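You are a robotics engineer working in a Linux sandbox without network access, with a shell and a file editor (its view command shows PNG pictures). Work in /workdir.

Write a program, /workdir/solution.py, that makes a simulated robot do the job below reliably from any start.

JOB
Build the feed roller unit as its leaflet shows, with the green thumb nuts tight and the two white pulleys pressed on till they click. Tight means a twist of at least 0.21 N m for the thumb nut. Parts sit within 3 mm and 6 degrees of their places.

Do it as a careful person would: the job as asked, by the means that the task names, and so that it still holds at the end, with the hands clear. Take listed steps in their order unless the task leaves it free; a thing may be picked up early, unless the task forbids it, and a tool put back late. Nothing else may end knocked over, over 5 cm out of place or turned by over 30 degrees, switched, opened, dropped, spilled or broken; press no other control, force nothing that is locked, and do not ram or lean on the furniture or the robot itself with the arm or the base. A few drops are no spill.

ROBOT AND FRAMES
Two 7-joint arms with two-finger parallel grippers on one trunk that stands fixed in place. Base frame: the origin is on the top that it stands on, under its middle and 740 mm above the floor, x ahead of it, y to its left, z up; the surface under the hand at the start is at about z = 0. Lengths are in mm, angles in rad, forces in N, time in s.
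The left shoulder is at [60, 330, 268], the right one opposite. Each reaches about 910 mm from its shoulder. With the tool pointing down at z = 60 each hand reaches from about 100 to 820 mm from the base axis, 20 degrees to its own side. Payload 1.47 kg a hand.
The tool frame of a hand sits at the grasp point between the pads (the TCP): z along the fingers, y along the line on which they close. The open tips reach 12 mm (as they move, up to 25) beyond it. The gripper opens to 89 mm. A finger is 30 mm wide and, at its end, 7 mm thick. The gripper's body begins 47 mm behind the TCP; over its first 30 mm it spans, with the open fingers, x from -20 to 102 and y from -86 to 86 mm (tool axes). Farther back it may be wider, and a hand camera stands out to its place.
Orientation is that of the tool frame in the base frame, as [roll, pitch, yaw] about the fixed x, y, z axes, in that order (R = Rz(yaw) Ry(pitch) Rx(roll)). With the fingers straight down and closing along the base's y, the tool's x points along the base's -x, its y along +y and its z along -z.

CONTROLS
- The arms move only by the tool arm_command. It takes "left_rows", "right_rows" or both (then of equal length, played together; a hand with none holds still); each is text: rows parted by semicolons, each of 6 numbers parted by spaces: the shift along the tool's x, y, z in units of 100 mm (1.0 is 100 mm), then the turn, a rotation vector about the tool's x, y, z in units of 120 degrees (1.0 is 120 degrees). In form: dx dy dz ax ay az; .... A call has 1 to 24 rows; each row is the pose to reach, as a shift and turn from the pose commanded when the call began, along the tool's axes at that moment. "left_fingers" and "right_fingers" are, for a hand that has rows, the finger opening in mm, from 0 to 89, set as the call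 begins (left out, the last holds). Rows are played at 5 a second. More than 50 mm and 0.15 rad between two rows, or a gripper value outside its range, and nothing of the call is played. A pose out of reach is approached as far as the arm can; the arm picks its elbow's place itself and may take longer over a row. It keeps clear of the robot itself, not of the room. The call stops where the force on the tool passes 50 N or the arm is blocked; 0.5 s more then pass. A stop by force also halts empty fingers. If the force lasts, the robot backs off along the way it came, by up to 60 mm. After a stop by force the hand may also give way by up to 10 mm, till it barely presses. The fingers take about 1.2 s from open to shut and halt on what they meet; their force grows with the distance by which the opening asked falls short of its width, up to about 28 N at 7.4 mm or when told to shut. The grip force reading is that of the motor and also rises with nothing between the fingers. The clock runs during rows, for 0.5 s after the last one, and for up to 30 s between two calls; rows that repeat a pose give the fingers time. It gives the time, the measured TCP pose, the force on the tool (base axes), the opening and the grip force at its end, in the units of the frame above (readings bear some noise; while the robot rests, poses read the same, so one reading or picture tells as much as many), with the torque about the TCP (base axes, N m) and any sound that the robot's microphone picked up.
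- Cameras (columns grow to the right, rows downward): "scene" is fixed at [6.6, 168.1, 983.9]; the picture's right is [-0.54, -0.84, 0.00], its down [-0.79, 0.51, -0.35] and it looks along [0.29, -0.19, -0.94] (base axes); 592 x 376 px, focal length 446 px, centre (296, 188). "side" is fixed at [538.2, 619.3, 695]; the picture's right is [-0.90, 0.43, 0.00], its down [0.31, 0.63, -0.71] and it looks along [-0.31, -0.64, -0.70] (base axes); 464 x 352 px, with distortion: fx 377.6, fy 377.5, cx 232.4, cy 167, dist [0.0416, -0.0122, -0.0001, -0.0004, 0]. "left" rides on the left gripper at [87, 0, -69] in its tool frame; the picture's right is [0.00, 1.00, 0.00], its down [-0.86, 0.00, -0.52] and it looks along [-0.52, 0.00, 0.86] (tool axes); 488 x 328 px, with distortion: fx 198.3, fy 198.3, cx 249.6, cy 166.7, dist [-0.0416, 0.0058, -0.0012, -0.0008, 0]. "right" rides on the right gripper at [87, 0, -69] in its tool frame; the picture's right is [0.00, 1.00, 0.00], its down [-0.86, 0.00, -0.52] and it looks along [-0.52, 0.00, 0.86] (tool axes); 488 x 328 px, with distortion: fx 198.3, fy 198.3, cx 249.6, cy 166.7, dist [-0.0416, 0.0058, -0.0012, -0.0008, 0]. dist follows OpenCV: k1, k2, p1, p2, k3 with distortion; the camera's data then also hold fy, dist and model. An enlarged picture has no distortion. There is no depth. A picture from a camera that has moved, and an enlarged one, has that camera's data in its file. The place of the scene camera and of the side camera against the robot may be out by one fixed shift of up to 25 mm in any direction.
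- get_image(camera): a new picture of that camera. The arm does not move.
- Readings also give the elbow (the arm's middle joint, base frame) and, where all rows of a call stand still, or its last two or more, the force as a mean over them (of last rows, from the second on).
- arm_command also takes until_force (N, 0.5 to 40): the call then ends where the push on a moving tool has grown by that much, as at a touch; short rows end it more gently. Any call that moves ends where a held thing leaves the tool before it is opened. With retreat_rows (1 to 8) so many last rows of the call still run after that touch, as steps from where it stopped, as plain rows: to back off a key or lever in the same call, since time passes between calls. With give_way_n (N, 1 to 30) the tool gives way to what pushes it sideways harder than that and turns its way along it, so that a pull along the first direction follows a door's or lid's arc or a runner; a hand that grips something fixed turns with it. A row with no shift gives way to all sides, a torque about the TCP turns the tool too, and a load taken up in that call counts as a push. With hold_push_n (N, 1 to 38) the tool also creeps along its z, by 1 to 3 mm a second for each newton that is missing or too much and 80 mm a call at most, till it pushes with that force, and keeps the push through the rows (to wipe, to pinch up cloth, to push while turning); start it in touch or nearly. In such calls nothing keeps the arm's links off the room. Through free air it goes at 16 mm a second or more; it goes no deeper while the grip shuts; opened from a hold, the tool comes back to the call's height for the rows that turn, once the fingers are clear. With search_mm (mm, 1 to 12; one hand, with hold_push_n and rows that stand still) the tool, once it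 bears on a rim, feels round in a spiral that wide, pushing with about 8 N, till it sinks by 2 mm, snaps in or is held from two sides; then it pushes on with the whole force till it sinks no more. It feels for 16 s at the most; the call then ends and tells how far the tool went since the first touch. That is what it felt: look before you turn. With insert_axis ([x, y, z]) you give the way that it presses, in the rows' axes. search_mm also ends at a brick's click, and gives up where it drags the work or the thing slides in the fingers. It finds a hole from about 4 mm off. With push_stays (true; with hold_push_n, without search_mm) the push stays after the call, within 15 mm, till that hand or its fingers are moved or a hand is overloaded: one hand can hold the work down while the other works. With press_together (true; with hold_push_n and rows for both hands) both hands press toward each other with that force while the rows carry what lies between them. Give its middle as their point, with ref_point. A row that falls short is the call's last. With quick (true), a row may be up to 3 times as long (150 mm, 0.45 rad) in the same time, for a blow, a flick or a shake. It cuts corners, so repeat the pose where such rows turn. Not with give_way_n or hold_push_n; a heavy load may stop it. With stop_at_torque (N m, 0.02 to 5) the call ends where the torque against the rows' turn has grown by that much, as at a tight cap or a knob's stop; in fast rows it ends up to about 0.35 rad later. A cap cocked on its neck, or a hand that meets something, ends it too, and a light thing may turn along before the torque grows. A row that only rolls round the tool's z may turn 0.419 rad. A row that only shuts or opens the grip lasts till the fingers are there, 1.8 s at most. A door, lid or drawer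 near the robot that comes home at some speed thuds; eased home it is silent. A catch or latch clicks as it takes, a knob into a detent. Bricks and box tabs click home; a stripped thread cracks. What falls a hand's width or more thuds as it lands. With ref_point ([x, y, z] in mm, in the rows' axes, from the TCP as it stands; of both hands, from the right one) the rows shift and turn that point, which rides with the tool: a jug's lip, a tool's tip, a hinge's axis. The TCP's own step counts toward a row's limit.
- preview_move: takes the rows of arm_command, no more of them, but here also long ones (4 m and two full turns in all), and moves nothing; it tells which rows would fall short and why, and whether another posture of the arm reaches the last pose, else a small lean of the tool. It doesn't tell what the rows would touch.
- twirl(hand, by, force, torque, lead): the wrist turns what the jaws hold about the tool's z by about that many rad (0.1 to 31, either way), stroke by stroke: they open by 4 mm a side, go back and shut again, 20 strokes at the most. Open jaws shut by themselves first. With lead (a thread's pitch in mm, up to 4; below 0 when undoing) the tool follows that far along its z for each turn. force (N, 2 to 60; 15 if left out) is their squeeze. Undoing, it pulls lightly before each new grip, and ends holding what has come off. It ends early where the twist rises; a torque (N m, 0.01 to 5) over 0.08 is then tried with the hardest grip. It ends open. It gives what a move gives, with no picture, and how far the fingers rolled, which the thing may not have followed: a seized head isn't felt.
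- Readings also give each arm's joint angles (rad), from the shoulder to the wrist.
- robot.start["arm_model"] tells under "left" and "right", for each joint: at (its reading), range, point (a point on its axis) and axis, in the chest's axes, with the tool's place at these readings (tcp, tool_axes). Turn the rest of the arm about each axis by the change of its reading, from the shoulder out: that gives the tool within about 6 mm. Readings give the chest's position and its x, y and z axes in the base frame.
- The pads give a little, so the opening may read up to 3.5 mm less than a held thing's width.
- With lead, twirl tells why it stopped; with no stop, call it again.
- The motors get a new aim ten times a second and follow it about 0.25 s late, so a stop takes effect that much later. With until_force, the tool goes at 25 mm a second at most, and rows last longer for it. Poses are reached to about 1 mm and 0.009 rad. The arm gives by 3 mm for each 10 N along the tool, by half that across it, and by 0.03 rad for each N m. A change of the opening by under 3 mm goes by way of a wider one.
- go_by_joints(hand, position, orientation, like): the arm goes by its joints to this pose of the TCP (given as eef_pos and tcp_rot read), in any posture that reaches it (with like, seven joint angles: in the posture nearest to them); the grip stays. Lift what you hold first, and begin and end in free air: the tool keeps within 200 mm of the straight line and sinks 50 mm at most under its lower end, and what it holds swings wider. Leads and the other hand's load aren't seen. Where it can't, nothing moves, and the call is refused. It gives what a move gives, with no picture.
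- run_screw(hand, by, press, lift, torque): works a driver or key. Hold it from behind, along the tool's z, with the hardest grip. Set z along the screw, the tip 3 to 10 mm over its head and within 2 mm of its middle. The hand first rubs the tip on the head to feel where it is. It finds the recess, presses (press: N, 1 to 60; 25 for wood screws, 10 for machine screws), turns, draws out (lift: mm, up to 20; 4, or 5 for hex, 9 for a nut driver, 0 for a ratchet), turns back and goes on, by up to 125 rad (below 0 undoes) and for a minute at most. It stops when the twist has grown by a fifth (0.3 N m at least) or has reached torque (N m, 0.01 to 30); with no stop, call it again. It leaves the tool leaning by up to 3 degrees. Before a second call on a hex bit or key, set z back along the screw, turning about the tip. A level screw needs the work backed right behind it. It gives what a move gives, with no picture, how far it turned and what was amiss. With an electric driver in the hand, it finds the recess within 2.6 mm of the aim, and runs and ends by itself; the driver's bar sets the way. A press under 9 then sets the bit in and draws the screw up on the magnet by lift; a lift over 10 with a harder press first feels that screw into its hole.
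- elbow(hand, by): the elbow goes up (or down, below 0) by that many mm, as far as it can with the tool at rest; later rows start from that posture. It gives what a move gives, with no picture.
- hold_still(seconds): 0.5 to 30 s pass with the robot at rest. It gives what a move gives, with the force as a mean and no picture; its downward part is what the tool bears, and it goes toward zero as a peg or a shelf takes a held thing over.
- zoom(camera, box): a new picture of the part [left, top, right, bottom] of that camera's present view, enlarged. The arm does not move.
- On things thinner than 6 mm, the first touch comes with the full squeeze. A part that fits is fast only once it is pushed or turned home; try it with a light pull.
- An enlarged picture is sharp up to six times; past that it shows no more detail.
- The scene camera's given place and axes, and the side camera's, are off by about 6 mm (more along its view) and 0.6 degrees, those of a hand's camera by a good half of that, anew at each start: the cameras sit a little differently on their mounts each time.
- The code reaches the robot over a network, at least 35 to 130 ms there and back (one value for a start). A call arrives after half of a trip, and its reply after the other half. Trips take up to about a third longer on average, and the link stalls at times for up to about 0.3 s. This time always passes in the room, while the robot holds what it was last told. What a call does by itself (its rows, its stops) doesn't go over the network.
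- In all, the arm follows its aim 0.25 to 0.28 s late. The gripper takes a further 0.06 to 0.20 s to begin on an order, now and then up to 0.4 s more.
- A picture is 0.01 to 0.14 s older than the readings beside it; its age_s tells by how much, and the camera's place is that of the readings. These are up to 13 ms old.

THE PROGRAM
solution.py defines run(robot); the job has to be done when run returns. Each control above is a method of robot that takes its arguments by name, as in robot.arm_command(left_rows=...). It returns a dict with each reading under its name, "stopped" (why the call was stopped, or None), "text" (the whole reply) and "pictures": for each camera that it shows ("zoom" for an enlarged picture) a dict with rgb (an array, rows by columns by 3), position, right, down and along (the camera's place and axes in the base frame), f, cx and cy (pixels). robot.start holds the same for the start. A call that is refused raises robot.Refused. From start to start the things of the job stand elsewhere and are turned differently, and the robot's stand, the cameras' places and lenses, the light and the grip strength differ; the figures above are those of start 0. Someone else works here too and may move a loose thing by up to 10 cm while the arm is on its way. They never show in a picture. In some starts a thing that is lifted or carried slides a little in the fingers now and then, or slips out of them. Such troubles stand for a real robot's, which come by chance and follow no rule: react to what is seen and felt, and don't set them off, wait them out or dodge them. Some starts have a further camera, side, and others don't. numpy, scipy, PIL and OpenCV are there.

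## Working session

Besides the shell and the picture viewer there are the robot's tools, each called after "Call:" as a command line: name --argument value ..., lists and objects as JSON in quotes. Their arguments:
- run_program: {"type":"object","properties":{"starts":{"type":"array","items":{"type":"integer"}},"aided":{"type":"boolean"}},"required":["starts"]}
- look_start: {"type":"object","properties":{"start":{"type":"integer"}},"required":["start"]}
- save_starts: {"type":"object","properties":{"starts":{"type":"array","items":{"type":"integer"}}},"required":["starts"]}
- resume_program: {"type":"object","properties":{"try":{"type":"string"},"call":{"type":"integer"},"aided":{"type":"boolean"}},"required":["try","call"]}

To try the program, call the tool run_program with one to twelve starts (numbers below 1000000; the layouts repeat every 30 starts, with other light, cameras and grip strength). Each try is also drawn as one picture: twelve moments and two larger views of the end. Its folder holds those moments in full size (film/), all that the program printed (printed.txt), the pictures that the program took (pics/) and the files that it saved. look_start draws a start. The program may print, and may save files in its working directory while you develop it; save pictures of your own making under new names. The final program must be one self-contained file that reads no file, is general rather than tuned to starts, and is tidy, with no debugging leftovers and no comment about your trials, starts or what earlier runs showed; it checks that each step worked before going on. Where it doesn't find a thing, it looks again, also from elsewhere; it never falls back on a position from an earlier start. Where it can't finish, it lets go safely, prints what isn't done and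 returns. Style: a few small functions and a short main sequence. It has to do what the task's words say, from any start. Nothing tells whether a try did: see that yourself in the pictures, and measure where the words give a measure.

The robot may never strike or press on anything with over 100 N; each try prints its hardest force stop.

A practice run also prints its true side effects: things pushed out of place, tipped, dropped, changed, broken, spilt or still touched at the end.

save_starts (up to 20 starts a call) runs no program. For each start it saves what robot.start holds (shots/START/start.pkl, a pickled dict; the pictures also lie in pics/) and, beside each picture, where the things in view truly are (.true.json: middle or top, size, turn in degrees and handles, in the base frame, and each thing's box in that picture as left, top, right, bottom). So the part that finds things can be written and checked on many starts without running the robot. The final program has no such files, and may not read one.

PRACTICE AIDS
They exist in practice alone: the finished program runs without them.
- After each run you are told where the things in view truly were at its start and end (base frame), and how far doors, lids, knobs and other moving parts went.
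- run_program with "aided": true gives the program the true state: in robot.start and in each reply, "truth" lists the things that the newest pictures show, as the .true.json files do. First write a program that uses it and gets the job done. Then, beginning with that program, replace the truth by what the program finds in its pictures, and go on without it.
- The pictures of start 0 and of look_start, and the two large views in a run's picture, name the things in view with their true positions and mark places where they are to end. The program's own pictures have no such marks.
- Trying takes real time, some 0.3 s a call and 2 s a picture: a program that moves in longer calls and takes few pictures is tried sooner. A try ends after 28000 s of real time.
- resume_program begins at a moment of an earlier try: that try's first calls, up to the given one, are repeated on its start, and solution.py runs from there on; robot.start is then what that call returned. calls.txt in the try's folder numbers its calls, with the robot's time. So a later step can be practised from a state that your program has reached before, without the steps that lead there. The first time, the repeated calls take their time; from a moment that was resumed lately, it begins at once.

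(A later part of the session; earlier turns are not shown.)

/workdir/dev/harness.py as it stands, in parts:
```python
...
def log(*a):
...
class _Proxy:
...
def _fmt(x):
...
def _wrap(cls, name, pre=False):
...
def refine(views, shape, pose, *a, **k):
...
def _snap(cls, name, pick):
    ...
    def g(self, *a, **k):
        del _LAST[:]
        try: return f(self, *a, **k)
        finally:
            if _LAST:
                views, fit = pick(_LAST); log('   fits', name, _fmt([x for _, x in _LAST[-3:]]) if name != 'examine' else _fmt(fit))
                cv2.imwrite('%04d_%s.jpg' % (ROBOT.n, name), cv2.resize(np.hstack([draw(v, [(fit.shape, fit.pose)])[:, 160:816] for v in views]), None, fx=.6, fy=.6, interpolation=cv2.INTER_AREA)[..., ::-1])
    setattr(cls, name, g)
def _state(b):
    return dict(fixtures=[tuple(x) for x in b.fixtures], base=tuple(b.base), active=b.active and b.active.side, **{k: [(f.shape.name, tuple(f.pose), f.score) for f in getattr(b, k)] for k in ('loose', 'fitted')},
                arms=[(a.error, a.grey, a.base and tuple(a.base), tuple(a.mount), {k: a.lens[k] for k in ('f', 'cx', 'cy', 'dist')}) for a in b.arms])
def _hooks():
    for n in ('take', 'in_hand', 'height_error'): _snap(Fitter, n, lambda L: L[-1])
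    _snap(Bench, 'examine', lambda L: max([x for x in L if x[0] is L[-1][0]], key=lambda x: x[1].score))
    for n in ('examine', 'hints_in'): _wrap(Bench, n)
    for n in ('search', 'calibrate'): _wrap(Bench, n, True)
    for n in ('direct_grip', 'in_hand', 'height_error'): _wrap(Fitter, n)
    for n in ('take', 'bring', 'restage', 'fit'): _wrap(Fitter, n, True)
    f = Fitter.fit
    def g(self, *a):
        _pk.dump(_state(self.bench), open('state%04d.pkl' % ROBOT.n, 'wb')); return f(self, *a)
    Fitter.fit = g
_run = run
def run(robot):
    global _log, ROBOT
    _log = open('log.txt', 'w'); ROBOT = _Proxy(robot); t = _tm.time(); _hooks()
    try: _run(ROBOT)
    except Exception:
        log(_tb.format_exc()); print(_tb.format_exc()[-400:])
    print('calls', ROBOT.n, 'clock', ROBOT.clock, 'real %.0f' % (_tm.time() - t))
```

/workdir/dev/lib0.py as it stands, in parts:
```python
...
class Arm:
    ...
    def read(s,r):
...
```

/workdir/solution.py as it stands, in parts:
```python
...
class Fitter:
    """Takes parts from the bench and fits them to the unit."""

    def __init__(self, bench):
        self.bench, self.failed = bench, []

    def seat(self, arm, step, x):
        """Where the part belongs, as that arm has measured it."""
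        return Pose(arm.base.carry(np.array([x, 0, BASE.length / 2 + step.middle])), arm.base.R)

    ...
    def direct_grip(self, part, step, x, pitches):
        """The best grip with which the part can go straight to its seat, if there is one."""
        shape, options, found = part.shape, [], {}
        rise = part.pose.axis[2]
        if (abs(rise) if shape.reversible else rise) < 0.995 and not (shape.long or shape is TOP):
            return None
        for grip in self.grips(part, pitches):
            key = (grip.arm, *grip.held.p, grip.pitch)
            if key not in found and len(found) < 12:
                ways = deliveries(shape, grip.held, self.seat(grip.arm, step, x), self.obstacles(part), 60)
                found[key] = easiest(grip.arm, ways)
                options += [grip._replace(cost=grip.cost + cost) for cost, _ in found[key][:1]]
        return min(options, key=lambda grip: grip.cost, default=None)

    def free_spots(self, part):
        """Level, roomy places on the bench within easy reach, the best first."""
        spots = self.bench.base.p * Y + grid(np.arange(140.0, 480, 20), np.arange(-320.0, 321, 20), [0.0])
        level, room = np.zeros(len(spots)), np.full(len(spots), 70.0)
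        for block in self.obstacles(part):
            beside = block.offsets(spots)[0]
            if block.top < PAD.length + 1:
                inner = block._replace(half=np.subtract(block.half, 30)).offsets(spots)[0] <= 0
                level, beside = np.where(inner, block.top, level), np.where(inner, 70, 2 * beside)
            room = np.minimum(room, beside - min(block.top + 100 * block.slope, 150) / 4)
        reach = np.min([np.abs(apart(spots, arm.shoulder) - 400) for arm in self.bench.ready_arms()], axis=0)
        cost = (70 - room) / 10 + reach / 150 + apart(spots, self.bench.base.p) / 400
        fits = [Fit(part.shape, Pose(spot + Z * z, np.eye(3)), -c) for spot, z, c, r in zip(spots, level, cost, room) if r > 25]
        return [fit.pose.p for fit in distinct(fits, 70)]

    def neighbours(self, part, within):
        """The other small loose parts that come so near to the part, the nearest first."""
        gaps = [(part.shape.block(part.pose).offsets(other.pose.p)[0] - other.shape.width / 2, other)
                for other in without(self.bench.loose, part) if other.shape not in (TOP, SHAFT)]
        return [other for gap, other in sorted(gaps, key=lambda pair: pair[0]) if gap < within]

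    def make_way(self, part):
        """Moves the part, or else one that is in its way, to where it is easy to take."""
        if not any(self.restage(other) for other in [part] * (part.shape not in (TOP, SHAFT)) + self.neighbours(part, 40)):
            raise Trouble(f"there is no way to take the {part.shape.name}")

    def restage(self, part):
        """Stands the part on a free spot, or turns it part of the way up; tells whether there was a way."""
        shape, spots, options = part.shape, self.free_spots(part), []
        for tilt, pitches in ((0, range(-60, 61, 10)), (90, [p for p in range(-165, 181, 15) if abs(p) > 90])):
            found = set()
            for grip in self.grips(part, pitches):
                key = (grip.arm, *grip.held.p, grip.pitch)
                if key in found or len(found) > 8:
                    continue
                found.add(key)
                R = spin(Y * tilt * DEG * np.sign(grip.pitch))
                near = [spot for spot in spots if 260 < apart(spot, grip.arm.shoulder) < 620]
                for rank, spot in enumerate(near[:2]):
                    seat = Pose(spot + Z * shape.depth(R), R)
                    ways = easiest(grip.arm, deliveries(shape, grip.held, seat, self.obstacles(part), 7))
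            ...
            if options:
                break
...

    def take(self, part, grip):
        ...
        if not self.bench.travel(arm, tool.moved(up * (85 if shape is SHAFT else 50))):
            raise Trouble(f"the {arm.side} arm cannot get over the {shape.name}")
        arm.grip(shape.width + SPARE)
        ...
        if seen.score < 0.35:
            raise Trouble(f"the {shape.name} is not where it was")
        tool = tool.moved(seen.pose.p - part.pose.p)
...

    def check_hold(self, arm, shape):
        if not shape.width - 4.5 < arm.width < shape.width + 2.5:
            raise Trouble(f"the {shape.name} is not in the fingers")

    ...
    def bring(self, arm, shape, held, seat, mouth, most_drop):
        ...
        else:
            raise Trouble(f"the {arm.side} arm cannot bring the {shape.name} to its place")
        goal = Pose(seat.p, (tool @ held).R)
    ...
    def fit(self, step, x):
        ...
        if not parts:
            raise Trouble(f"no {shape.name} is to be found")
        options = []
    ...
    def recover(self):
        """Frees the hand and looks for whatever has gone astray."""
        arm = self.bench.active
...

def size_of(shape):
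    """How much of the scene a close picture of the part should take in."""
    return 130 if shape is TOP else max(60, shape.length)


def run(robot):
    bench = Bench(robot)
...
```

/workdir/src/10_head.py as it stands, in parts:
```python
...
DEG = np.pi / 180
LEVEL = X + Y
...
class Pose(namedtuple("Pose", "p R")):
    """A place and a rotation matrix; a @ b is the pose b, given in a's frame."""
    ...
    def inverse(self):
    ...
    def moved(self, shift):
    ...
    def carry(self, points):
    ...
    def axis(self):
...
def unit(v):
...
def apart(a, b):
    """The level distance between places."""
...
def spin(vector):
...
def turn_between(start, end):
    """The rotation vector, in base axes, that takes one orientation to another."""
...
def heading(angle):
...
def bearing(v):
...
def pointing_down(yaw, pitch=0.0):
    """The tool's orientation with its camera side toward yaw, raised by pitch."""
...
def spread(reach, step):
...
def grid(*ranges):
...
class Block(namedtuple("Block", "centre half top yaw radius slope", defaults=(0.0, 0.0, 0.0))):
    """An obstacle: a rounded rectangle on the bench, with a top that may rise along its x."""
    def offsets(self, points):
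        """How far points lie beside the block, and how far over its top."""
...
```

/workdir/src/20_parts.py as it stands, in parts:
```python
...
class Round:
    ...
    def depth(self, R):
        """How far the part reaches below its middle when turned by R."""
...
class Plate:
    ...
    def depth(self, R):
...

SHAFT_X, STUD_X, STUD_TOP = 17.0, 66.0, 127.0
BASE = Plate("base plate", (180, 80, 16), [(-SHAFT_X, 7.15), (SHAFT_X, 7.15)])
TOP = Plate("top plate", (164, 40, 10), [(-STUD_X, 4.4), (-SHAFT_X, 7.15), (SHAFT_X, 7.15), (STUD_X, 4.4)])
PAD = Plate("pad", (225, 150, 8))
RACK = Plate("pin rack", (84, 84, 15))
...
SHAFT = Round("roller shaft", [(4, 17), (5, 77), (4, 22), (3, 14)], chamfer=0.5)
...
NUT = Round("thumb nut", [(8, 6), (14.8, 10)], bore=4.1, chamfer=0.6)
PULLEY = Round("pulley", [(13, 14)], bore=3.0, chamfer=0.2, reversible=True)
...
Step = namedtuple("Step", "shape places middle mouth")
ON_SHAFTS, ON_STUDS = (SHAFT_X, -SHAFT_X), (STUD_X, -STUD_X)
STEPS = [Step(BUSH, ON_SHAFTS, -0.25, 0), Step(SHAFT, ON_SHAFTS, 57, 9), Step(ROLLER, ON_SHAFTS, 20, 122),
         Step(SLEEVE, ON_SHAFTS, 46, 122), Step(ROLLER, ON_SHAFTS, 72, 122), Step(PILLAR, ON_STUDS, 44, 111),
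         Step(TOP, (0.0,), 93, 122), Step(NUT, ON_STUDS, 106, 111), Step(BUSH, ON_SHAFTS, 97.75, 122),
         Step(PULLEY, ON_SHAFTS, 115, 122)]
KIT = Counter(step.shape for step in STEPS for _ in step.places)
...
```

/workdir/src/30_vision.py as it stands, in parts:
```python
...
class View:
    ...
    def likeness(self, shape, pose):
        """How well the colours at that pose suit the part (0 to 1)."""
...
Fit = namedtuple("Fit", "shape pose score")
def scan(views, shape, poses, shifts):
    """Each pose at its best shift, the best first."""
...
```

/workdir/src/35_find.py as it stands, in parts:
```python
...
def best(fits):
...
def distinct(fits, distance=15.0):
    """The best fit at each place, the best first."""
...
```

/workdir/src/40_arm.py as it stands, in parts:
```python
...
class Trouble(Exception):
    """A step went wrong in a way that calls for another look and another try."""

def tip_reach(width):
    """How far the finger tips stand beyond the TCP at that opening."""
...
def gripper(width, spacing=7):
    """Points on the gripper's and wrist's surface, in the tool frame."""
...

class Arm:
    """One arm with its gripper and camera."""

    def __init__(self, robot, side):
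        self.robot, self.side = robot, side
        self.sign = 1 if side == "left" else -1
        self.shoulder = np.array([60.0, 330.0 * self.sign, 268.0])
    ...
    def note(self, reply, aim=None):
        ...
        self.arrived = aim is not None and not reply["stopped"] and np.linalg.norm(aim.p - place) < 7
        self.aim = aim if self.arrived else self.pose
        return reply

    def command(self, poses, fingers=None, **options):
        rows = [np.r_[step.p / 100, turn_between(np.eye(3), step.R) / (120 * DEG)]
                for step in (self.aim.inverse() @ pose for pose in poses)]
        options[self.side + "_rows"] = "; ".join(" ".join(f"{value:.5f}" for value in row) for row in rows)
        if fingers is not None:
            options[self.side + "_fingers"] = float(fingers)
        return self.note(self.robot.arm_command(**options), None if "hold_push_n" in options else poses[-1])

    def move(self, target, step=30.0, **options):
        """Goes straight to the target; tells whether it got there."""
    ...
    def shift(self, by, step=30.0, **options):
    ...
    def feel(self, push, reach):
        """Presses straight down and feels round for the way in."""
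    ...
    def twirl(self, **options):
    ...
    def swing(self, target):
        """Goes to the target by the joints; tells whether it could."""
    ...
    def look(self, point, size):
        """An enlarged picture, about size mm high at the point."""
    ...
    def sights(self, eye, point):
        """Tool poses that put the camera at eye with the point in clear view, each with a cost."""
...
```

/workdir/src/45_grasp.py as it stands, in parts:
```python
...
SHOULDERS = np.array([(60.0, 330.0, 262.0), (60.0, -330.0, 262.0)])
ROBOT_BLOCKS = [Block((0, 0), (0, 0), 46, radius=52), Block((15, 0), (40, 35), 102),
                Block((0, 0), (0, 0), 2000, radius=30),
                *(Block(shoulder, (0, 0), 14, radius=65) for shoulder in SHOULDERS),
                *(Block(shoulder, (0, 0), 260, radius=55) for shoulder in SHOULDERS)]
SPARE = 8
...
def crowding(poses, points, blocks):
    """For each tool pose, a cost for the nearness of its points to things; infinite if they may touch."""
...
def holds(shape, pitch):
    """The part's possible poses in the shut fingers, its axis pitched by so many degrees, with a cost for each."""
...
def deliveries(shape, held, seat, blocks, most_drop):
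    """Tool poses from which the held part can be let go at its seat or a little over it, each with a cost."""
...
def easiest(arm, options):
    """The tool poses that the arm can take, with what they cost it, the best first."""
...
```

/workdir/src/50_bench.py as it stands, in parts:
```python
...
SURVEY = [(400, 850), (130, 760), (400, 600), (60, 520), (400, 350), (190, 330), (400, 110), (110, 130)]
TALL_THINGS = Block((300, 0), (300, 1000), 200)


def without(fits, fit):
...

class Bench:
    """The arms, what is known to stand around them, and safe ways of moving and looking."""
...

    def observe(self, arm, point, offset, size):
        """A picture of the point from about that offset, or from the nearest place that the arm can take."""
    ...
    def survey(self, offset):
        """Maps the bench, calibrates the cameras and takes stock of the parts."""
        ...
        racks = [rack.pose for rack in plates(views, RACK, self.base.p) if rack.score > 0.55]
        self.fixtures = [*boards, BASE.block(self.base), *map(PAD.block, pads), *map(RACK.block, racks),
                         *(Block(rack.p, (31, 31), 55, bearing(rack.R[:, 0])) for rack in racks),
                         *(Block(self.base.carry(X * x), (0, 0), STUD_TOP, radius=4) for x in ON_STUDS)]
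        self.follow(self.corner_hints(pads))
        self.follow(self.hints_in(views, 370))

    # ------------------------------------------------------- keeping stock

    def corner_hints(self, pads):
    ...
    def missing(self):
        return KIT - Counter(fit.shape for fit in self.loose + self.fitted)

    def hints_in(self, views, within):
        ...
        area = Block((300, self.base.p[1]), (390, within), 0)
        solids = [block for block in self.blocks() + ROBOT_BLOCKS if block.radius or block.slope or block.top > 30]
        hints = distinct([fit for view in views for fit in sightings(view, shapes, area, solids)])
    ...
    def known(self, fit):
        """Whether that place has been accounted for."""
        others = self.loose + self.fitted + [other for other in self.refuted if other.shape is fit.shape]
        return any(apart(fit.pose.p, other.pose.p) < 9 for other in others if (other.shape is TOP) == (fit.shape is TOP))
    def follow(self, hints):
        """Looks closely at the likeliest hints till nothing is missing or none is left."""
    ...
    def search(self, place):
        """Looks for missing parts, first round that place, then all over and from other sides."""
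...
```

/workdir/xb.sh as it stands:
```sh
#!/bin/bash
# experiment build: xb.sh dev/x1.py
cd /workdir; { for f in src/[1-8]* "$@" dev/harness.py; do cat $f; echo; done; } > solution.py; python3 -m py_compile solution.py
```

View /workdir/v/a.png

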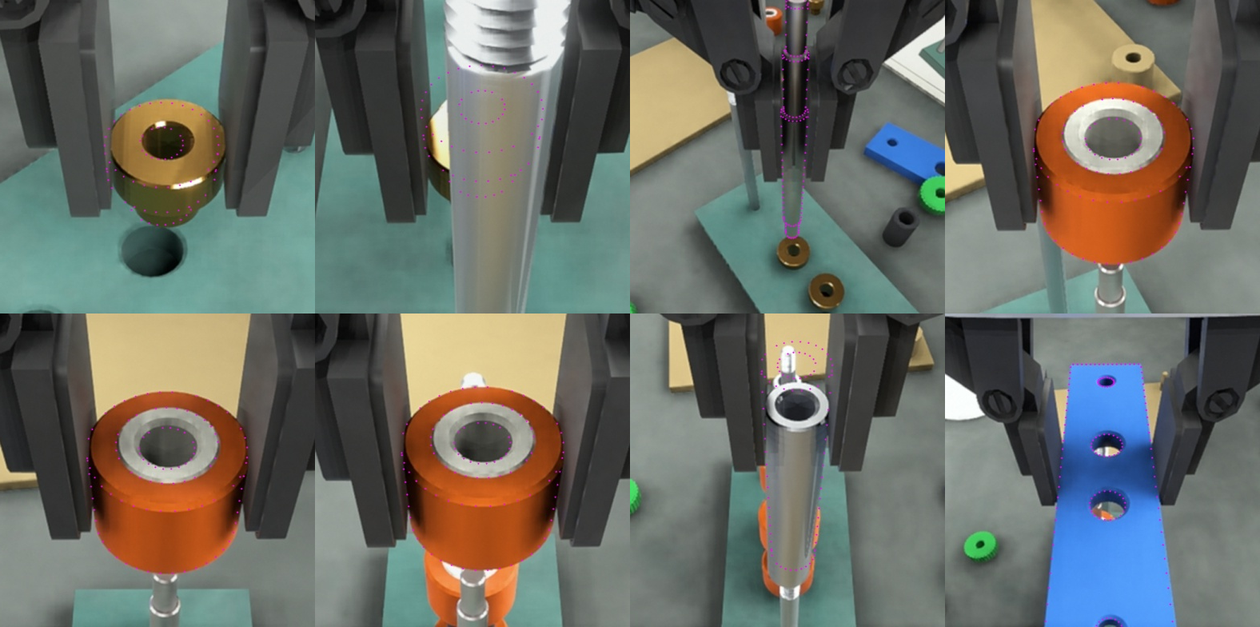

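```bash
cd /workdir
python3 - <<'E'
import re
p='src/40_arm.py'; s=open(p).read()
s=s.replace('''class Arm:
    """One arm with its gripper and camera."""
''','''Load = namedtuple("Load", "shape held")


class Arm:
    """One arm with its gripper and camera, and the load that it holds."""
''')
s=s.replace('''        self.robot, self.side = robot, side
''','''        self.robot, self.side, self.load = robot, side, None
''')
s=s.replace('''        self.aim = aim if self.arrived else self.pose
        return reply
''','''        self.aim = aim if self.arrived else self.pose
        self.heard = reply.get("heard") or ""
        if self.load and self.width < 3:
            lost, self.load = self.load.shape, None
            raise Trouble(f"the {lost.name} slipped out of the fingers")
        return reply

    def hull(self, spacing):
        """Points on the hand, with its fingers open and shut, and on its load."""
        load = [self.load.held.carry(self.load.shape.corners)] if self.load else []
        return np.vstack([gripper(89, spacing), gripper(17, spacing), *load])
''')
open(p,'w').write(s)

p='src/50_bench.py'; s=open(p).read()
a=s.index('class Bench:'); b=s.index('    def observe(')
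s=s[:a]+'''def seat_on(base, step, x):
    """Where a part belongs on a base plate with that pose."""
    return Pose(base.carry(np.array([x, 0, BASE.length / 2 + step.middle])), base.R)


class Bench:
    """The arms, what is known to stand around them, and safe ways of moving and looking."""

    def __init__(self, robot):
        self.arms, self.active = [Arm(robot, "left"), Arm(robot, "right")], None
        self.base, self.fixtures = None, [TALL_THINGS]
        self.loose, self.done, self.hints, self.refuted = [], [], [], []

    def fitted(self):
        return [Fit(step.shape, seat_on(self.base, step, x), 1.0) for step, x in self.done]

    def blocks(self, but=None):
        blocks = [fit.shape.block(fit.pose) for fit in without(self.loose + self.fitted() + self.hints, but)]
        if self.base is not None:
            blocks += [Block(self.base.carry(X * x), (0, 0), STUD_TOP, radius=4) for x in ON_STUDS]
            blocks.append(BASE.block(self.base))
        return self.fixtures + blocks + ROBOT_BLOCKS

    def safe_height(self, arm, target):
        """The height of the TCP at which the hand and its load clear everything on the way."""
        ends = [pose.p - arm.shoulder for pose in (arm.aim, target)]
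        way = [arm.shoulder * LEVEL + radius * heading(azimuth) for radius, azimuth in
               np.linspace(*[(np.hypot(*end[:2]), bearing(end)) for end in ends], 12)]
        points = np.vstack([arm.hull(60) @ pose.R.T for pose in (arm.aim, target)])
        points = np.vstack([points @ spin(Z * k * np.pi / 5) for k in range(10)]) + np.array(way)[:, None]
        height = 100 - points[..., 2].min()
        for beside, over in (block.offsets(points) for block in self.blocks()[:-len(ROBOT_BLOCKS)]):
            height = max(height, 30 - over[beside < 35].min(initial=np.inf))
        return height

    def perches(self, arm, pose, height):
        """Poses at that height with a straight, free way to the pose: first the one right over it."""
        top, options = pose.moved(Z * max(height - pose.p[2], 0)), []
        yield top
        for reach, k in product((60, 130) if height > pose.p[2] + 10 else (), range(8)):
            perch = top.moved(reach * heading(k * np.pi / 4))
            way = [pose.moved((perch.p - pose.p) * share) for share in (1, 0.8, 0.6, 0.4, 0.2)]
            room = min(apart(perch.p, place) for place in (*SHOULDERS, 0 * X))
            options.append((crowding(way, arm.hull(15), self.blocks()).mean() + reach / 100 + 400 / room, perch))
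        yield from (perch for _, perch in easiest(arm, options)[:5])

    def rise(self, arm, height):
        return arm.aim.p[2] > height - 5 or any(map(arm.move, self.perches(arm, arm.aim, height)))

    def travel(self, arm, target):
        """Rises, swings over and comes down to the target; tells whether the arm got there."""
        if self.active not in (None, arm):
            self.park(self.active)
        self.active = arm
        height = self.safe_height(arm, target)
        return (self.rise(arm, height) and any(map(arm.swing, self.perches(arm, target, height)))
                and (height <= target.p[2] or arm.move(target, 20)))

    def park(self, arm):
        """Takes the arm out to its own side."""
        self.rise(arm, 330)
        places = (np.array([x, y * arm.sign, z]) for x, y, z in PARKING)
        if not any(arm.swing(Pose(place, pointing_down(1.4 * arm.sign))) for place in places):
            raise Trouble(f"the {arm.side} arm cannot get out of the way")
        self.active = None

    def ready_arms(self):
        return [arm for arm in self.arms if arm.base is not None]

    def handiest(self, place):
        """The arm that looks best at that place."""
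        def cost(arm):
            away = apart(place, arm.shoulder)
            return max(300 - away, 0, 3 * (away - 520)) + away / 10 - 60 * (arm is self.active)

        return min(self.ready_arms(), key=cost)

    def clear_sights(self, arm, eye, point):
        options = arm.sights(eye, point)
        if not options:
            return []
        near = crowding([pose for _, pose in options], arm.hull(20), self.blocks())
        return [option for option, cost in zip(options, near) if cost < 0.5]

'''+s[b:]
s=s.replace('''TALL_THINGS = Block((300, 0), (300, 1000), 200)
''','''PARKING = [(110.0, 810.0, 400.0), (130.0, 680.0, 400.0), (350.0, 600.0, 420.0)]
TALL_THINGS = Block((300, 0), (300, 1000), 200)
''')
s=s.replace('''        self.fixtures = [*boards, BASE.block(self.base), *map(PAD.block, pads), *map(RACK.block, racks),
                         *(Block(rack.p, (31, 31), 55, bearing(rack.R[:, 0])) for rack in racks),
                         *(Block(self.base.carry(X * x), (0, 0), STUD_TOP, radius=4) for x in ON_STUDS)]
''','''        self.fixtures = [*boards, *map(PAD.block, pads), *map(RACK.block, racks),
                         *(Block(rack.p, (31, 31), 55, bearing(rack.R[:, 0])) for rack in racks)]
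''')
s=s.replace('self.loose + self.fitted)','self.loose + self.fitted())').replace('self.loose + self.fitted + [','self.loose + self.fitted() + [')
s=s.replace('self.blocks() + ROBOT_BLOCKS if block.radius','self.blocks() if block.radius')
s=s.replace('''    # ------------------------------------------------------- keeping stock
''','''    def track(self, arm, views):
        """Follows the base plate, should these views show that it has shifted."""
        poses = [Pose(arm.base.p, spin(Z * turn) @ arm.base.R) for turn in spread(0.2, 0.02)]
        rough = scan(views, BASE, poses, grid(spread(20, 0.8), spread(20, 0.8), [0.0]))[0].pose
        fit = refine(views, BASE, rough, (2, 2, 0, 0, 0, 0.02))
        ends = np.outer(ON_STUDS, X)
        log("   base", _fmt(fit), (fit.pose.carry(ends) - arm.base.carry(ends))[:, :2].ravel())
        if fit.score > 0.35 and apart(fit.pose.carry(ends), arm.base.carry(ends)).max() > 1.0:
            change = fit.pose @ arm.base.inverse()
            self.base = change @ self.base
            for each in self.ready_arms():
                each.base = change @ each.base

    def inspect(self, arm, step, x):
        """Measures the base plate anew and looks for the part on or over its seat."""
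        shape, wide, close = step.shape, [], []
        for along in (0, 70):
            seat = seat_on(arm.base, step, x)
            for side in (1, -1):
                offset = seat.R @ (along * np.sign(x or side), side * 110, 290 - seat.p[2] / 2)
                for view in self.observe(arm, seat.p, offset, size_of(shape) + 25):
                    close.append(view)
                    wide.append(arm.look(arm.base.p, 200))
            if len(close) < 2:
                continue
            self.track(arm, wide)
            seat = seat_on(arm.base, step, x)
            shifts = grid(spread(1.6, 0.8), spread(1.6, 0.8), np.arange(-4, step.mouth - step.middle + shape.length, 0.7))
            fit = refine(close, shape, scan(close, shape, [seat], shifts)[0].pose, (1, 1, 2, 0.01, 0.01, 0.005))
            if fit.score * max(view.likeness(shape, fit.pose) for view in close) > 0.4:
                return fit
        return None

    # ------------------------------------------------------- keeping stock
''')
s=s.replace('''def seat_on(base''','''def size_of(shape):
    """How much of the scene a close picture of the part should take in."""
    return 130 if shape is TOP else max(60, shape.length)


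def seat_on(base''')
open(p,'w').write(s)
E
cat > src/60_work.py <<'E'

# ---------------------------------------------------------------- handling

class Fitter:
    """Takes parts from the bench and fits them to the unit."""

    def __init__(self, bench):
        self.bench, self.failed, self.origin = bench, [], None

    def grips(self, part, pitches):
        """The ways to take the part, with those like any that failed before marked down."""
        def marked(grip):
            turns = [np.linalg.norm(turn_between(tool.R, grip.tool.R)) for arm, tool in self.failed
                     if arm is grip.arm and apart(tool.p, grip.tool.p) < 40]
            doubt = sum(1 + 4 * np.exp(-(turn / 0.5) ** 2) for turn in turns)
            return grip._replace(cost=grip.cost + doubt + 0.5 * (grip.arm is not self.bench.active))

        options = grips(part, self.bench.ready_arms(), self.bench.blocks(part), pitches)
        return sorted(map(marked, options), key=lambda grip: grip.cost)

    def direct_grip(self, part, step, x, pitches):
        """The best grip with which the part can go straight to its seat, if there is one."""
        shape, options, found = part.shape, [], {}
        rise = part.pose.axis[2]
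        if (abs(rise) if shape.reversible else rise) < 0.995 and not (shape.long or shape is TOP):
            return None
        for grip in self.grips(part, pitches):
            key = (grip.arm, *grip.held.p, grip.pitch)
            if key not in found and len(found) < 12:
                ways = deliveries(shape, grip.held, seat_on(grip.arm.base, step, x), self.bench.blocks(part), 60)
                found[key] = easiest(grip.arm, ways)
                options += [grip._replace(cost=grip.cost + cost) for cost, _ in found[key][:1]]
        return min(options, key=lambda grip: grip.cost, default=None)

    def free_spots(self, part):
        """Level, roomy places on the bench within easy reach, the best first."""
        spots = self.bench.base.p * Y + grid(np.arange(140.0, 480, 20), np.arange(-320.0, 321, 20), [0.0])
        level, room = np.zeros(len(spots)), np.full(len(spots), 70.0)
        for block in self.bench.blocks(part):
            beside = block.offsets(spots)[0]
            if block.top < PAD.length + 1:
                inner = block._replace(half=np.subtract(block.half, 30)).offsets(spots)[0] <= 0
                level, beside = np.where(inner, block.top, level), np.where(inner, 70, 2 * beside)
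            room = np.minimum(room, beside - min(block.top + 100 * block.slope, 150) / 4)
        reach = np.min([np.abs(apart(spots, arm.shoulder) - 400) for arm in self.bench.ready_arms()], axis=0)
        cost = (70 - room) / 10 + reach / 150 + apart(spots, self.bench.base.p) / 400
        fits = [Fit(part.shape, Pose(spot + Z * z, np.eye(3)), -c) for spot, z, c, r in zip(spots, level, cost, room) if r > 25]
        return [fit.pose.p for fit in distinct(fits, 70)]

    def neighbours(self, part, within):
        """The other small loose parts that come so near to the part, the nearest first."""
        gaps = [(part.shape.block(part.pose).offsets(other.pose.p)[0] - other.shape.width / 2, other)
                for other in without(self.bench.loose, part) if other.shape not in (TOP, SHAFT)]
        return [other for gap, other in sorted(gaps, key=lambda pair: pair[0]) if gap < within]

    def make_way(self, part):
        """Moves the part, or else one that is in its way, to where it is easy to take."""
        if not any(self.restage(other) for other in [part] * (part.shape not in (TOP, SHAFT)) + self.neighbours(part, 40)):
            raise Trouble(f"there is no way to take the {part.shape.name}")

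    def restage(self, part):
        """Stands the part on a free spot, or turns it part of the way up; tells whether there was a way."""
        shape, spots, options = part.shape, self.free_spots(part), []
        for tilt, pitches in ((0, range(-60, 61, 10)), (90, [p for p in range(-165, 181, 15) if abs(p) > 90])):
            found = set()
            for grip in self.grips(part, pitches):
                key = (grip.arm, *grip.held.p, grip.pitch)
                if key in found or len(found) > 8:
                    continue
                found.add(key)
                R = spin(Y * tilt * DEG * np.sign(grip.pitch))
                near = [spot for spot in spots if 260 < apart(spot, grip.arm.shoulder) < 620]
                for rank, spot in enumerate(near[:2]):
                    seat = Pose(spot + Z * shape.depth(R), R)
                    ways = easiest(grip.arm, deliveries(shape, grip.held, seat, self.bench.blocks(part), 7))
                    options += [(grip.cost + cost + rank / 2, grip, seat) for cost, _ in ways[:1]]
            if options:
                break
        else:
            return False
        _, grip, seat = min(options, key=lambda option: option[0])
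        self.take(part, grip)
        tool, drop = self.bring(grip.arm, seat, 30, 7)
        grip.arm.move(tool.moved(Z * (drop - 2)), 3, until_force=3)
        self.let_go(grip.arm)
        self.bench.follow([Fit(shape, seat, 1.0)])
        self.bench.search(seat.p)
        return True

    def clasp(self, part, grip):
        """Looks at the part once more from just above, and shuts the fingers on it."""
        arm, shape, tool = grip.arm, part.shape, grip.tool
        up = unit(Z - tool.R[2, 1] * tool.R[:, 1])
        self.failed.append((arm, tool))
        if not self.bench.travel(arm, tool.moved(up * (85 if shape is SHAFT else 50))):
            raise Trouble(f"the {arm.side} arm cannot get over the {shape.name}")
        arm.grip(shape.width + SPARE)
        view = arm.look(part.pose.p, size_of(shape))
        seen = scan([view], shape, [part.pose], grid(spread(4, 0.5), spread(4, 0.5), [0.0]))[0].pose
        seen = refine([view], shape, seen, (2, 2, 0, 0, 0, 0))
        self.bench.loose, self.origin = without(self.bench.loose, part), part
        if seen.score < 0.35:
            raise Trouble(f"the {shape.name} is not where it was")
        tool = tool.moved(seen.pose.p - part.pose.p)
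        if arm.move(tool.moved(up * 20), 12, until_force=6):
            arm.move(tool, 5, until_force=6)
        if np.linalg.norm(arm.pose.p - tool.p) > 3.5:
            raise Trouble(f"the fingers cannot get down to the {shape.name}")
        held = Pose(arm.pose.inverse().carry(tool.carry(grip.held.p)) * (1, 0, 1), grip.held.R)
        arm.grip(0)
        if not shape.width - 4.5 < arm.width < shape.width + 2.5:
            raise Trouble(f"the {shape.name} is not in the fingers")
        arm.load = Load(shape, held)
        self.failed.pop()

    def take(self, part, grip):
        self.clasp(part, grip)
        grip.arm.shift(Z * 25, 8)

    def in_hand(self, arm):
        """Measures where the load now sits in the fingers."""
        shape, pose, axes = arm.load.shape, arm.pose @ arm.load.held, arm.pose.R
        view = arm.look(pose.p, size_of(shape) + 10)
        fit = refine([view], shape, pose, (2, 0.5, 0, 0.003, 0.02, 0.003), axes)
        if fit.score < 0.5 or np.linalg.norm(fit.pose.p - pose.p) > 1.5:
            pivot = Pose(arm.pose.carry(Z * 20), axes)
            turned = [pivot @ Pose(0 * X, spin(Y * turn)) @ pivot.inverse() @ pose for turn in spread(0.5, 0.04)]
            slid = scan([view], shape, turned, grid(spread(8, 0.5), [0.0], spread(10, 1.0)) @ axes.T)[:6]
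            slid = best(refine([view], shape, each.pose, (2, 0.5, 2, 0.003, 0.04, 0.003), axes) for each in slid)
            fit = slid if slid.score > fit.score + 0.1 else fit
        if fit.score > 0.4:
            arm.load = Load(shape, arm.pose.inverse() @ fit.pose)

    def bring(self, arm, seat, over, most_drop):
        """Carries the load to so far over the seat; gives the tool pose that seats it and how near to that it may go."""
        shape, held = arm.load
        for _, tool in easiest(arm, deliveries(shape, held, seat, self.bench.blocks(), most_drop))[:5]:
            drop = (tool @ held).p[2] - seat.p[2]
            if self.bench.travel(arm, tool.moved(Z * (over - drop))):
                self.in_hand(arm)
                return Pose(seat.p, (tool @ held).R) @ arm.load.held.inverse(), drop
        raise Trouble(f"the {arm.side} arm cannot bring the {shape.name} to its place")

    def enter(self, arm, tool, mouth, reach):
        """Lowers the load into the mouth, so far over the tool pose, feeling for it if need be; tells whether it is in."""
        if arm.move(tool.moved(Z * (mouth + 15)), 20, until_force=8) and arm.move(tool.moved(Z * (mouth + 4)), 6, until_force=5):
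            arm.move(tool.moved(Z * (mouth - 6)), 2.5, until_force=4)
        if arm.pose.p[2] > tool.p[2] + mouth - 2.5:
            arm.feel(10, reach)
        return arm.pose.p[2] < tool.p[2] + mouth - 2.5

    def slide(self, arm, height):
        """Guides the load down its shaft or hole till the tool is at that height or it goes no farther."""
        for _ in range(4):
            before = arm.pose.p[2]
            if before < height + 2.5:
                return
            arm.shift(Z * (height - 1 - arm.aim.p[2]), 4, until_force=7, give_way_n=1.5)

    def tighten(self, arm, lowest):
        """Runs the nut down; tells whether it has come tight."""
        arm.load = None
        for _ in range(6):
            reply = arm.twirl(by=31, force=15, torque=0.3, lead=1.25)
            if reply["stopped"] or arm.pose.p[2] < lowest - 3:
                break
        return "torque asked for" in (reply["stopped"] or "")

    def press(self, arm, lowest):
        """Pushes the pulley on; tells whether it has clicked."""
        arm.shift(Z * (lowest - 12 - arm.aim.p[2]), 2, until_force=38)
        return "click" in arm.heard

    def let_go(self, arm):
        arm.load = None
        if arm.width < 60:
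            arm.grip(arm.width + SPARE + 1)
        arm.shift(Z * 30, 10)

    def drive_home(self, arm, step, x, drop):
        """Takes the engaged load to its seat, fastens it if it is to be fastened and lets go; tells whether it held."""
        lowest = seat_on(arm.base, step, x).p[2] - (arm.pose.R @ arm.load.held.p)[2]
        if step.shape in (NUT, PULLEY):
            fast = (self.tighten if step.shape is NUT else self.press)(arm, lowest)
        else:
            fast = self.slide(arm, lowest + drop) or True
        self.let_go(arm)
        return fast

    def choose(self, step, x):
        """The part and the grip for a step; None if something had to be moved first."""
        shape, options = step.shape, []
        parts = [part for part in self.bench.loose if part.shape is shape]
        if not parts:
            raise Trouble(f"no {shape.name} is to be found")
        for pitches in ([0], range(-60, 61, 15))[:1 + (shape.long or shape is TOP)]:
            options = options or [(grip.cost - part.pose.p[2] / 10, part, grip) for part in parts
                                  for grip in [self.direct_grip(part, step, x, pitches)] if grip]
        if not options or shape is TOP and self.neighbours(parts[0], 2):
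            return self.make_way(max(parts, key=lambda part: part.pose.axis[2]))
        return min(options, key=lambda option: option[0])[1:]

    def engage(self, arm, step, x):
        """Brings the load to its place and starts it there; gives how far over its seat it must be let go."""
        foot = step.middle - step.shape.length / 2
        for reach in (3, 4, 5, 3):
            tool, drop = self.bring(arm, seat_on(arm.base, step, x), UNIT_TOP + 20 - foot, 60)
            if self.enter(arm, tool, step.mouth - foot, reach):
                return drop
            self.bench.inspect(arm, step, x)
        raise Trouble(f"the {step.shape.name} does not go in")

    def fit(self, step, x):
        """One try at taking a part to its seat; tells whether it is seen to be home."""
        choice = self.choose(step, x)
        if not choice:
            return False
        self.take(*choice)
        arm = choice[1].arm
        drop = self.engage(arm, step, x)
        fast = self.drive_home(arm, step, x, drop)
        for _ in range(4):
            part = self.bench.inspect(arm, step, x)
            if not part:
                raise Trouble(f"the {step.shape.name} is not on the unit")
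            log("HEIGHT", step.shape.name, part.pose.p - seat_on(arm.base, step, x).p, fast)
            if fast and part.pose.p[2] < seat_on(arm.base, step, x).p[2] + 2:
                return True
            options = [grip for grip in self.grips(part, [0]) if grip.arm is arm]
            if options:
                self.clasp(part, options[0])
                fast = self.drive_home(arm, step, x, drop)
        raise Stuck(f"the {step.shape.name} does not go home")

    def put_back(self, arm):
        """Sets the load down where it came from."""
        seat, socket = self.origin.pose, arm.load.shape is SHAFT and self.origin.pose.axis[2] > 0.99
        tool = Pose(seat.p, seat.R) @ arm.load.held.inverse()
        if self.bench.travel(arm, tool.moved(Z * 45)):
            if socket:
                self.enter(arm, tool, 15, 4)
            arm.move(tool.moved(-Z * 2), 3, until_force=4)
            self.let_go(arm)

    def recover(self):
        """Frees the hand and looks for whatever has gone astray."""
        arm = self.bench.active
        if arm and arm.load:
            self.put_back(arm)
        elif arm and arm.pose.p[2] < 200:
            self.let_go(arm)
        self.bench.search((self.origin.pose if self.origin else self.bench.base).p)

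    def install(self, step, x):
        """Tries till the part is home."""
        for _ in range(16):
            try:
                if self.fit(step, x):
                    return self.bench.done.append((step, x))
            except Trouble as trouble:
                print(trouble)
                self.recover()
        raise Stuck(f"the {step.shape.name} could not be fitted")
E
cat > src/70_main.py <<'E'

def run(robot):
    bench = Bench(robot)
    for arm in bench.arms:
        bench.park(arm)
    bench.survey(0 * X)
    fitter = Fitter(bench)
    bench.search(bench.base.p)
    for step in STEPS:
        for x in step.places:
            fitter.install(step, x)
    bench.park(bench.active)
E
python3 - <<'E'
p='src/40_arm.py'; s=open(p).read()
s=s.replace('''def tip_reach(''','''class Stuck(Exception):
    """A step cannot be finished."""


def tip_reach(''',1); open(p,'w').write(s)
p='src/20_parts.py'; s=open(p).read()
s=s.replace("SHAFT_X, STUD_X, STUD_TOP = 17.0, 66.0, 127.0","SHAFT_X, STUD_X, STUD_TOP, UNIT_TOP = 17.0, 66.0, 127.0, 122.0")
s=s.replace("Step(TOP, (0.0,), 93, 122)","Step(TOP, (0.0,), 93, 111)"); open(p,'w').write(s)
p='dev/harness.py'; s=open(p).read()
a=s.index('def _state(b):')
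s=s[:a]+'''def _state(b):
    return dict(fixtures=[tuple(x) for x in b.fixtures], base=tuple(b.base), active=b.active and b.active.side, ndone=len(b.done), loose=[(f.shape.name, tuple(f.pose), f.score) for f in b.loose],
                arms=[(a.error, a.grey, a.base and tuple(a.base), tuple(a.mount), {k: a.lens[k] for k in ('f', 'cx', 'cy', 'dist')}) for a in b.arms], aims=[tuple(a.aim) for a in b.arms])
ORDER = [(step, x) for step in STEPS for x in step.places]
def restore(robot, st):
    robot.start = dict(robot.start); robot.start['pictures'] = {k: dict(a[4], position=[0, 0, 0], right=X, down=Y, along=Z) for k, a in zip(('left', 'right'), st['arms'])}
    b = Bench(robot); shapes = {s.name: s for s in KIT}
    for k, (arm, a) in enumerate(zip(b.arms, st['arms'])):
        arm.error, arm.grey, arm.base, arm.mount = a[0], a[1], a[2] and Pose(*a[2]), Pose(*a[3])
        if 'aims' in st and np.linalg.norm(st['aims'][k][0] - arm.pose.p) < 7: arm.aim = Pose(*st['aims'][k])
    b.fixtures = [Block(*x) for x in st['fixtures']]; b.base = Pose(*st['base']); b.active = {a.side: a for a in b.arms}.get(st['active'])
    b.loose = [Fit(shapes[n], Pose(*p), s) for n, p, s in st['loose']]; b.done = ORDER[:st['ndone'] if 'ndone' in st else len(st['fitted'])]
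    if 'fitted' in st: b.fixtures = [x for x in b.fixtures if x.top != STUD_TOP and tuple(x.half)[:2] != (90, 40)]
    return b
def _hooks():
    for n in ('clasp', 'in_hand'): _snap(Fitter, n, lambda L: max(L, key=lambda x: x[1].score))
    _snap(Bench, 'inspect', lambda L: L[-1])
    _snap(Bench, 'examine', lambda L: max([x for x in L if x[0] is L[-1][0]], key=lambda x: x[1].score))
    for n in ('examine', 'hints_in'): _wrap(Bench, n)
    for n in ('search', 'calibrate'): _wrap(Bench, n, True)
    for n in ('direct_grip', 'enter', 'tighten', 'press'): _wrap(Fitter, n)
    for n in ('clasp', 'restage', 'fit', 'put_back'): _wrap(Fitter, n, True)
    f = Fitter.fit
    def g(self, *a):
        _pk.dump(_state(self.bench), open('state%04d.pkl' % ROBOT.n, 'wb')); return f(self, *a)
    Fitter.fit = g
    h = Fitter.in_hand
    def k(self, arm):
        old = arm.load.held; h(self, arm); new = arm.load.held
        log('   held', old.p, '->', new.p - old.p, turn_between(old.R, new.R) / DEG)
    Fitter.in_hand = k
_run = run
def run(robot):
    global _log, ROBOT
    _log = open('log.txt', 'w'); ROBOT = _Proxy(robot); t = _tm.time(); _hooks()
    try:
        if '_STATE' in globals():
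            import base64; ROBOT.n = _CALL; experiment(ROBOT, restore(ROBOT, _pk.loads(base64.b64decode(_STATE))))
        else: _run(ROBOT)
    except Exception:
        log(_tb.format_exc()); print(_tb.format_exc()[-300:])
    print('calls', ROBOT.n, 'clock', ROBOT.clock, 'real %.0f' % (_tm.time() - t), 'cpu %.0f' % _tm.process_time())
'''
s=s.replace("_fmt([x for _, x in _LAST[-3:]]) if name != 'examine' else _fmt(fit))","_fmt(fit) if name != 'in_hand' else _fmt([_LAST[0][1], fit]))")
open(p,'w').write(s)
E
cat > rb.sh <<'E'
#!/bin/bash
# resume build: rb.sh runs/017_start2 CALL [experiment.py]   (default experiment: carry on with the job)
cd /workdir; python3 - "$1" "$2" <<'P'
import sys, base64
d, n = sys.argv[1], int(sys.argv[2])
open('dev/_state.py', 'w').write('_STATE = %r\n_CALL = %d\n' % (base64.b64encode(open('%s/state%04d.pkl' % (d, n), 'rb').read()).decode(), n))
P
./xb.sh dev/_state.py ${3:-dev/x_on.py}
E
chmod +x rb.sh
cat > dev/x_on.py <<'E'
def experiment(robot, bench):
    fitter = Fitter(bench)
    bench.search(bench.base.p)
    for step, x in ORDER[len(bench.done):]:
        fitter.install(step, x)
    bench.park(bench.active)
E
ls runs/017_start2/state*; ./rb.sh runs/017_start2 540 && echo ok; grep -n "^540 \|^539 \|^541 " runs/017_start2/calls.txt
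```

```text
runs/017_start2/state0180.pkl
runs/017_start2/state0199.pkl
runs/017_start2/state0219.pkl
runs/017_start2/state0238.pkl
runs/017_start2/state0259.pkl
runs/017_start2/state0279.pkl
runs/017_start2/state0299.pkl
runs/017_start2/state0319.pkl
runs/017_start2/state0340.pkl
runs/017_start2/state0360.pkl
runs/017_start2/state0379.pkl
runs/017_start2/state0398.pkl
runs/017_start2/state0418.pkl
runs/017_start2/state0440.pkl
runs/017_start2/state0458.pkl
runs/017_start2/state0477.pkl
runs/017_start2/state0499.pkl
runs/017_start2/state0521.pkl
runs/017_start2/state0540.pkl
runs/017_start2/state0544.pkl
runs/017_start2/state0546.pkl
runs/017_start2/state0548.pkl
runs/017_start2/state0550.pkl
runs/017_start2/state0551.pkl
runs/017_start2/state0552.pkl
runs/017_start2/state0553.pkl
ok
539:539 1325.0 s zoom
540:540 1331.0 s arm_command
541:541 1334.0 s go_by_joints
```

```bash
cd /workdir; ./xb.sh; cat > dev/sum.sh <<'E'
#!/bin/bash
# dev/sum.sh run_dir : compact account of a try
awk '/>> fit/{f=1} f' $1/log.txt | grep -E '^(>> (clasp|restage|put_back)|== (enter|tighten|press|examine)|!! fit|   (held|base|fits inspect)|HEIGHT|Traceback|[A-Za-z_.<>]*(Error|Stuck|Trouble))' | sed 's/ ax\[[^]]*\]//g; s/  */ /g; s/ cpu[0-9]*//; s/\[ /[/g; s/ \]/]/g' | cut -c1-170
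E
chmod +x dev/sum.sh; python3 -m pyflakes solution.py 2>/dev/null | head
```

```text
(no output)
```

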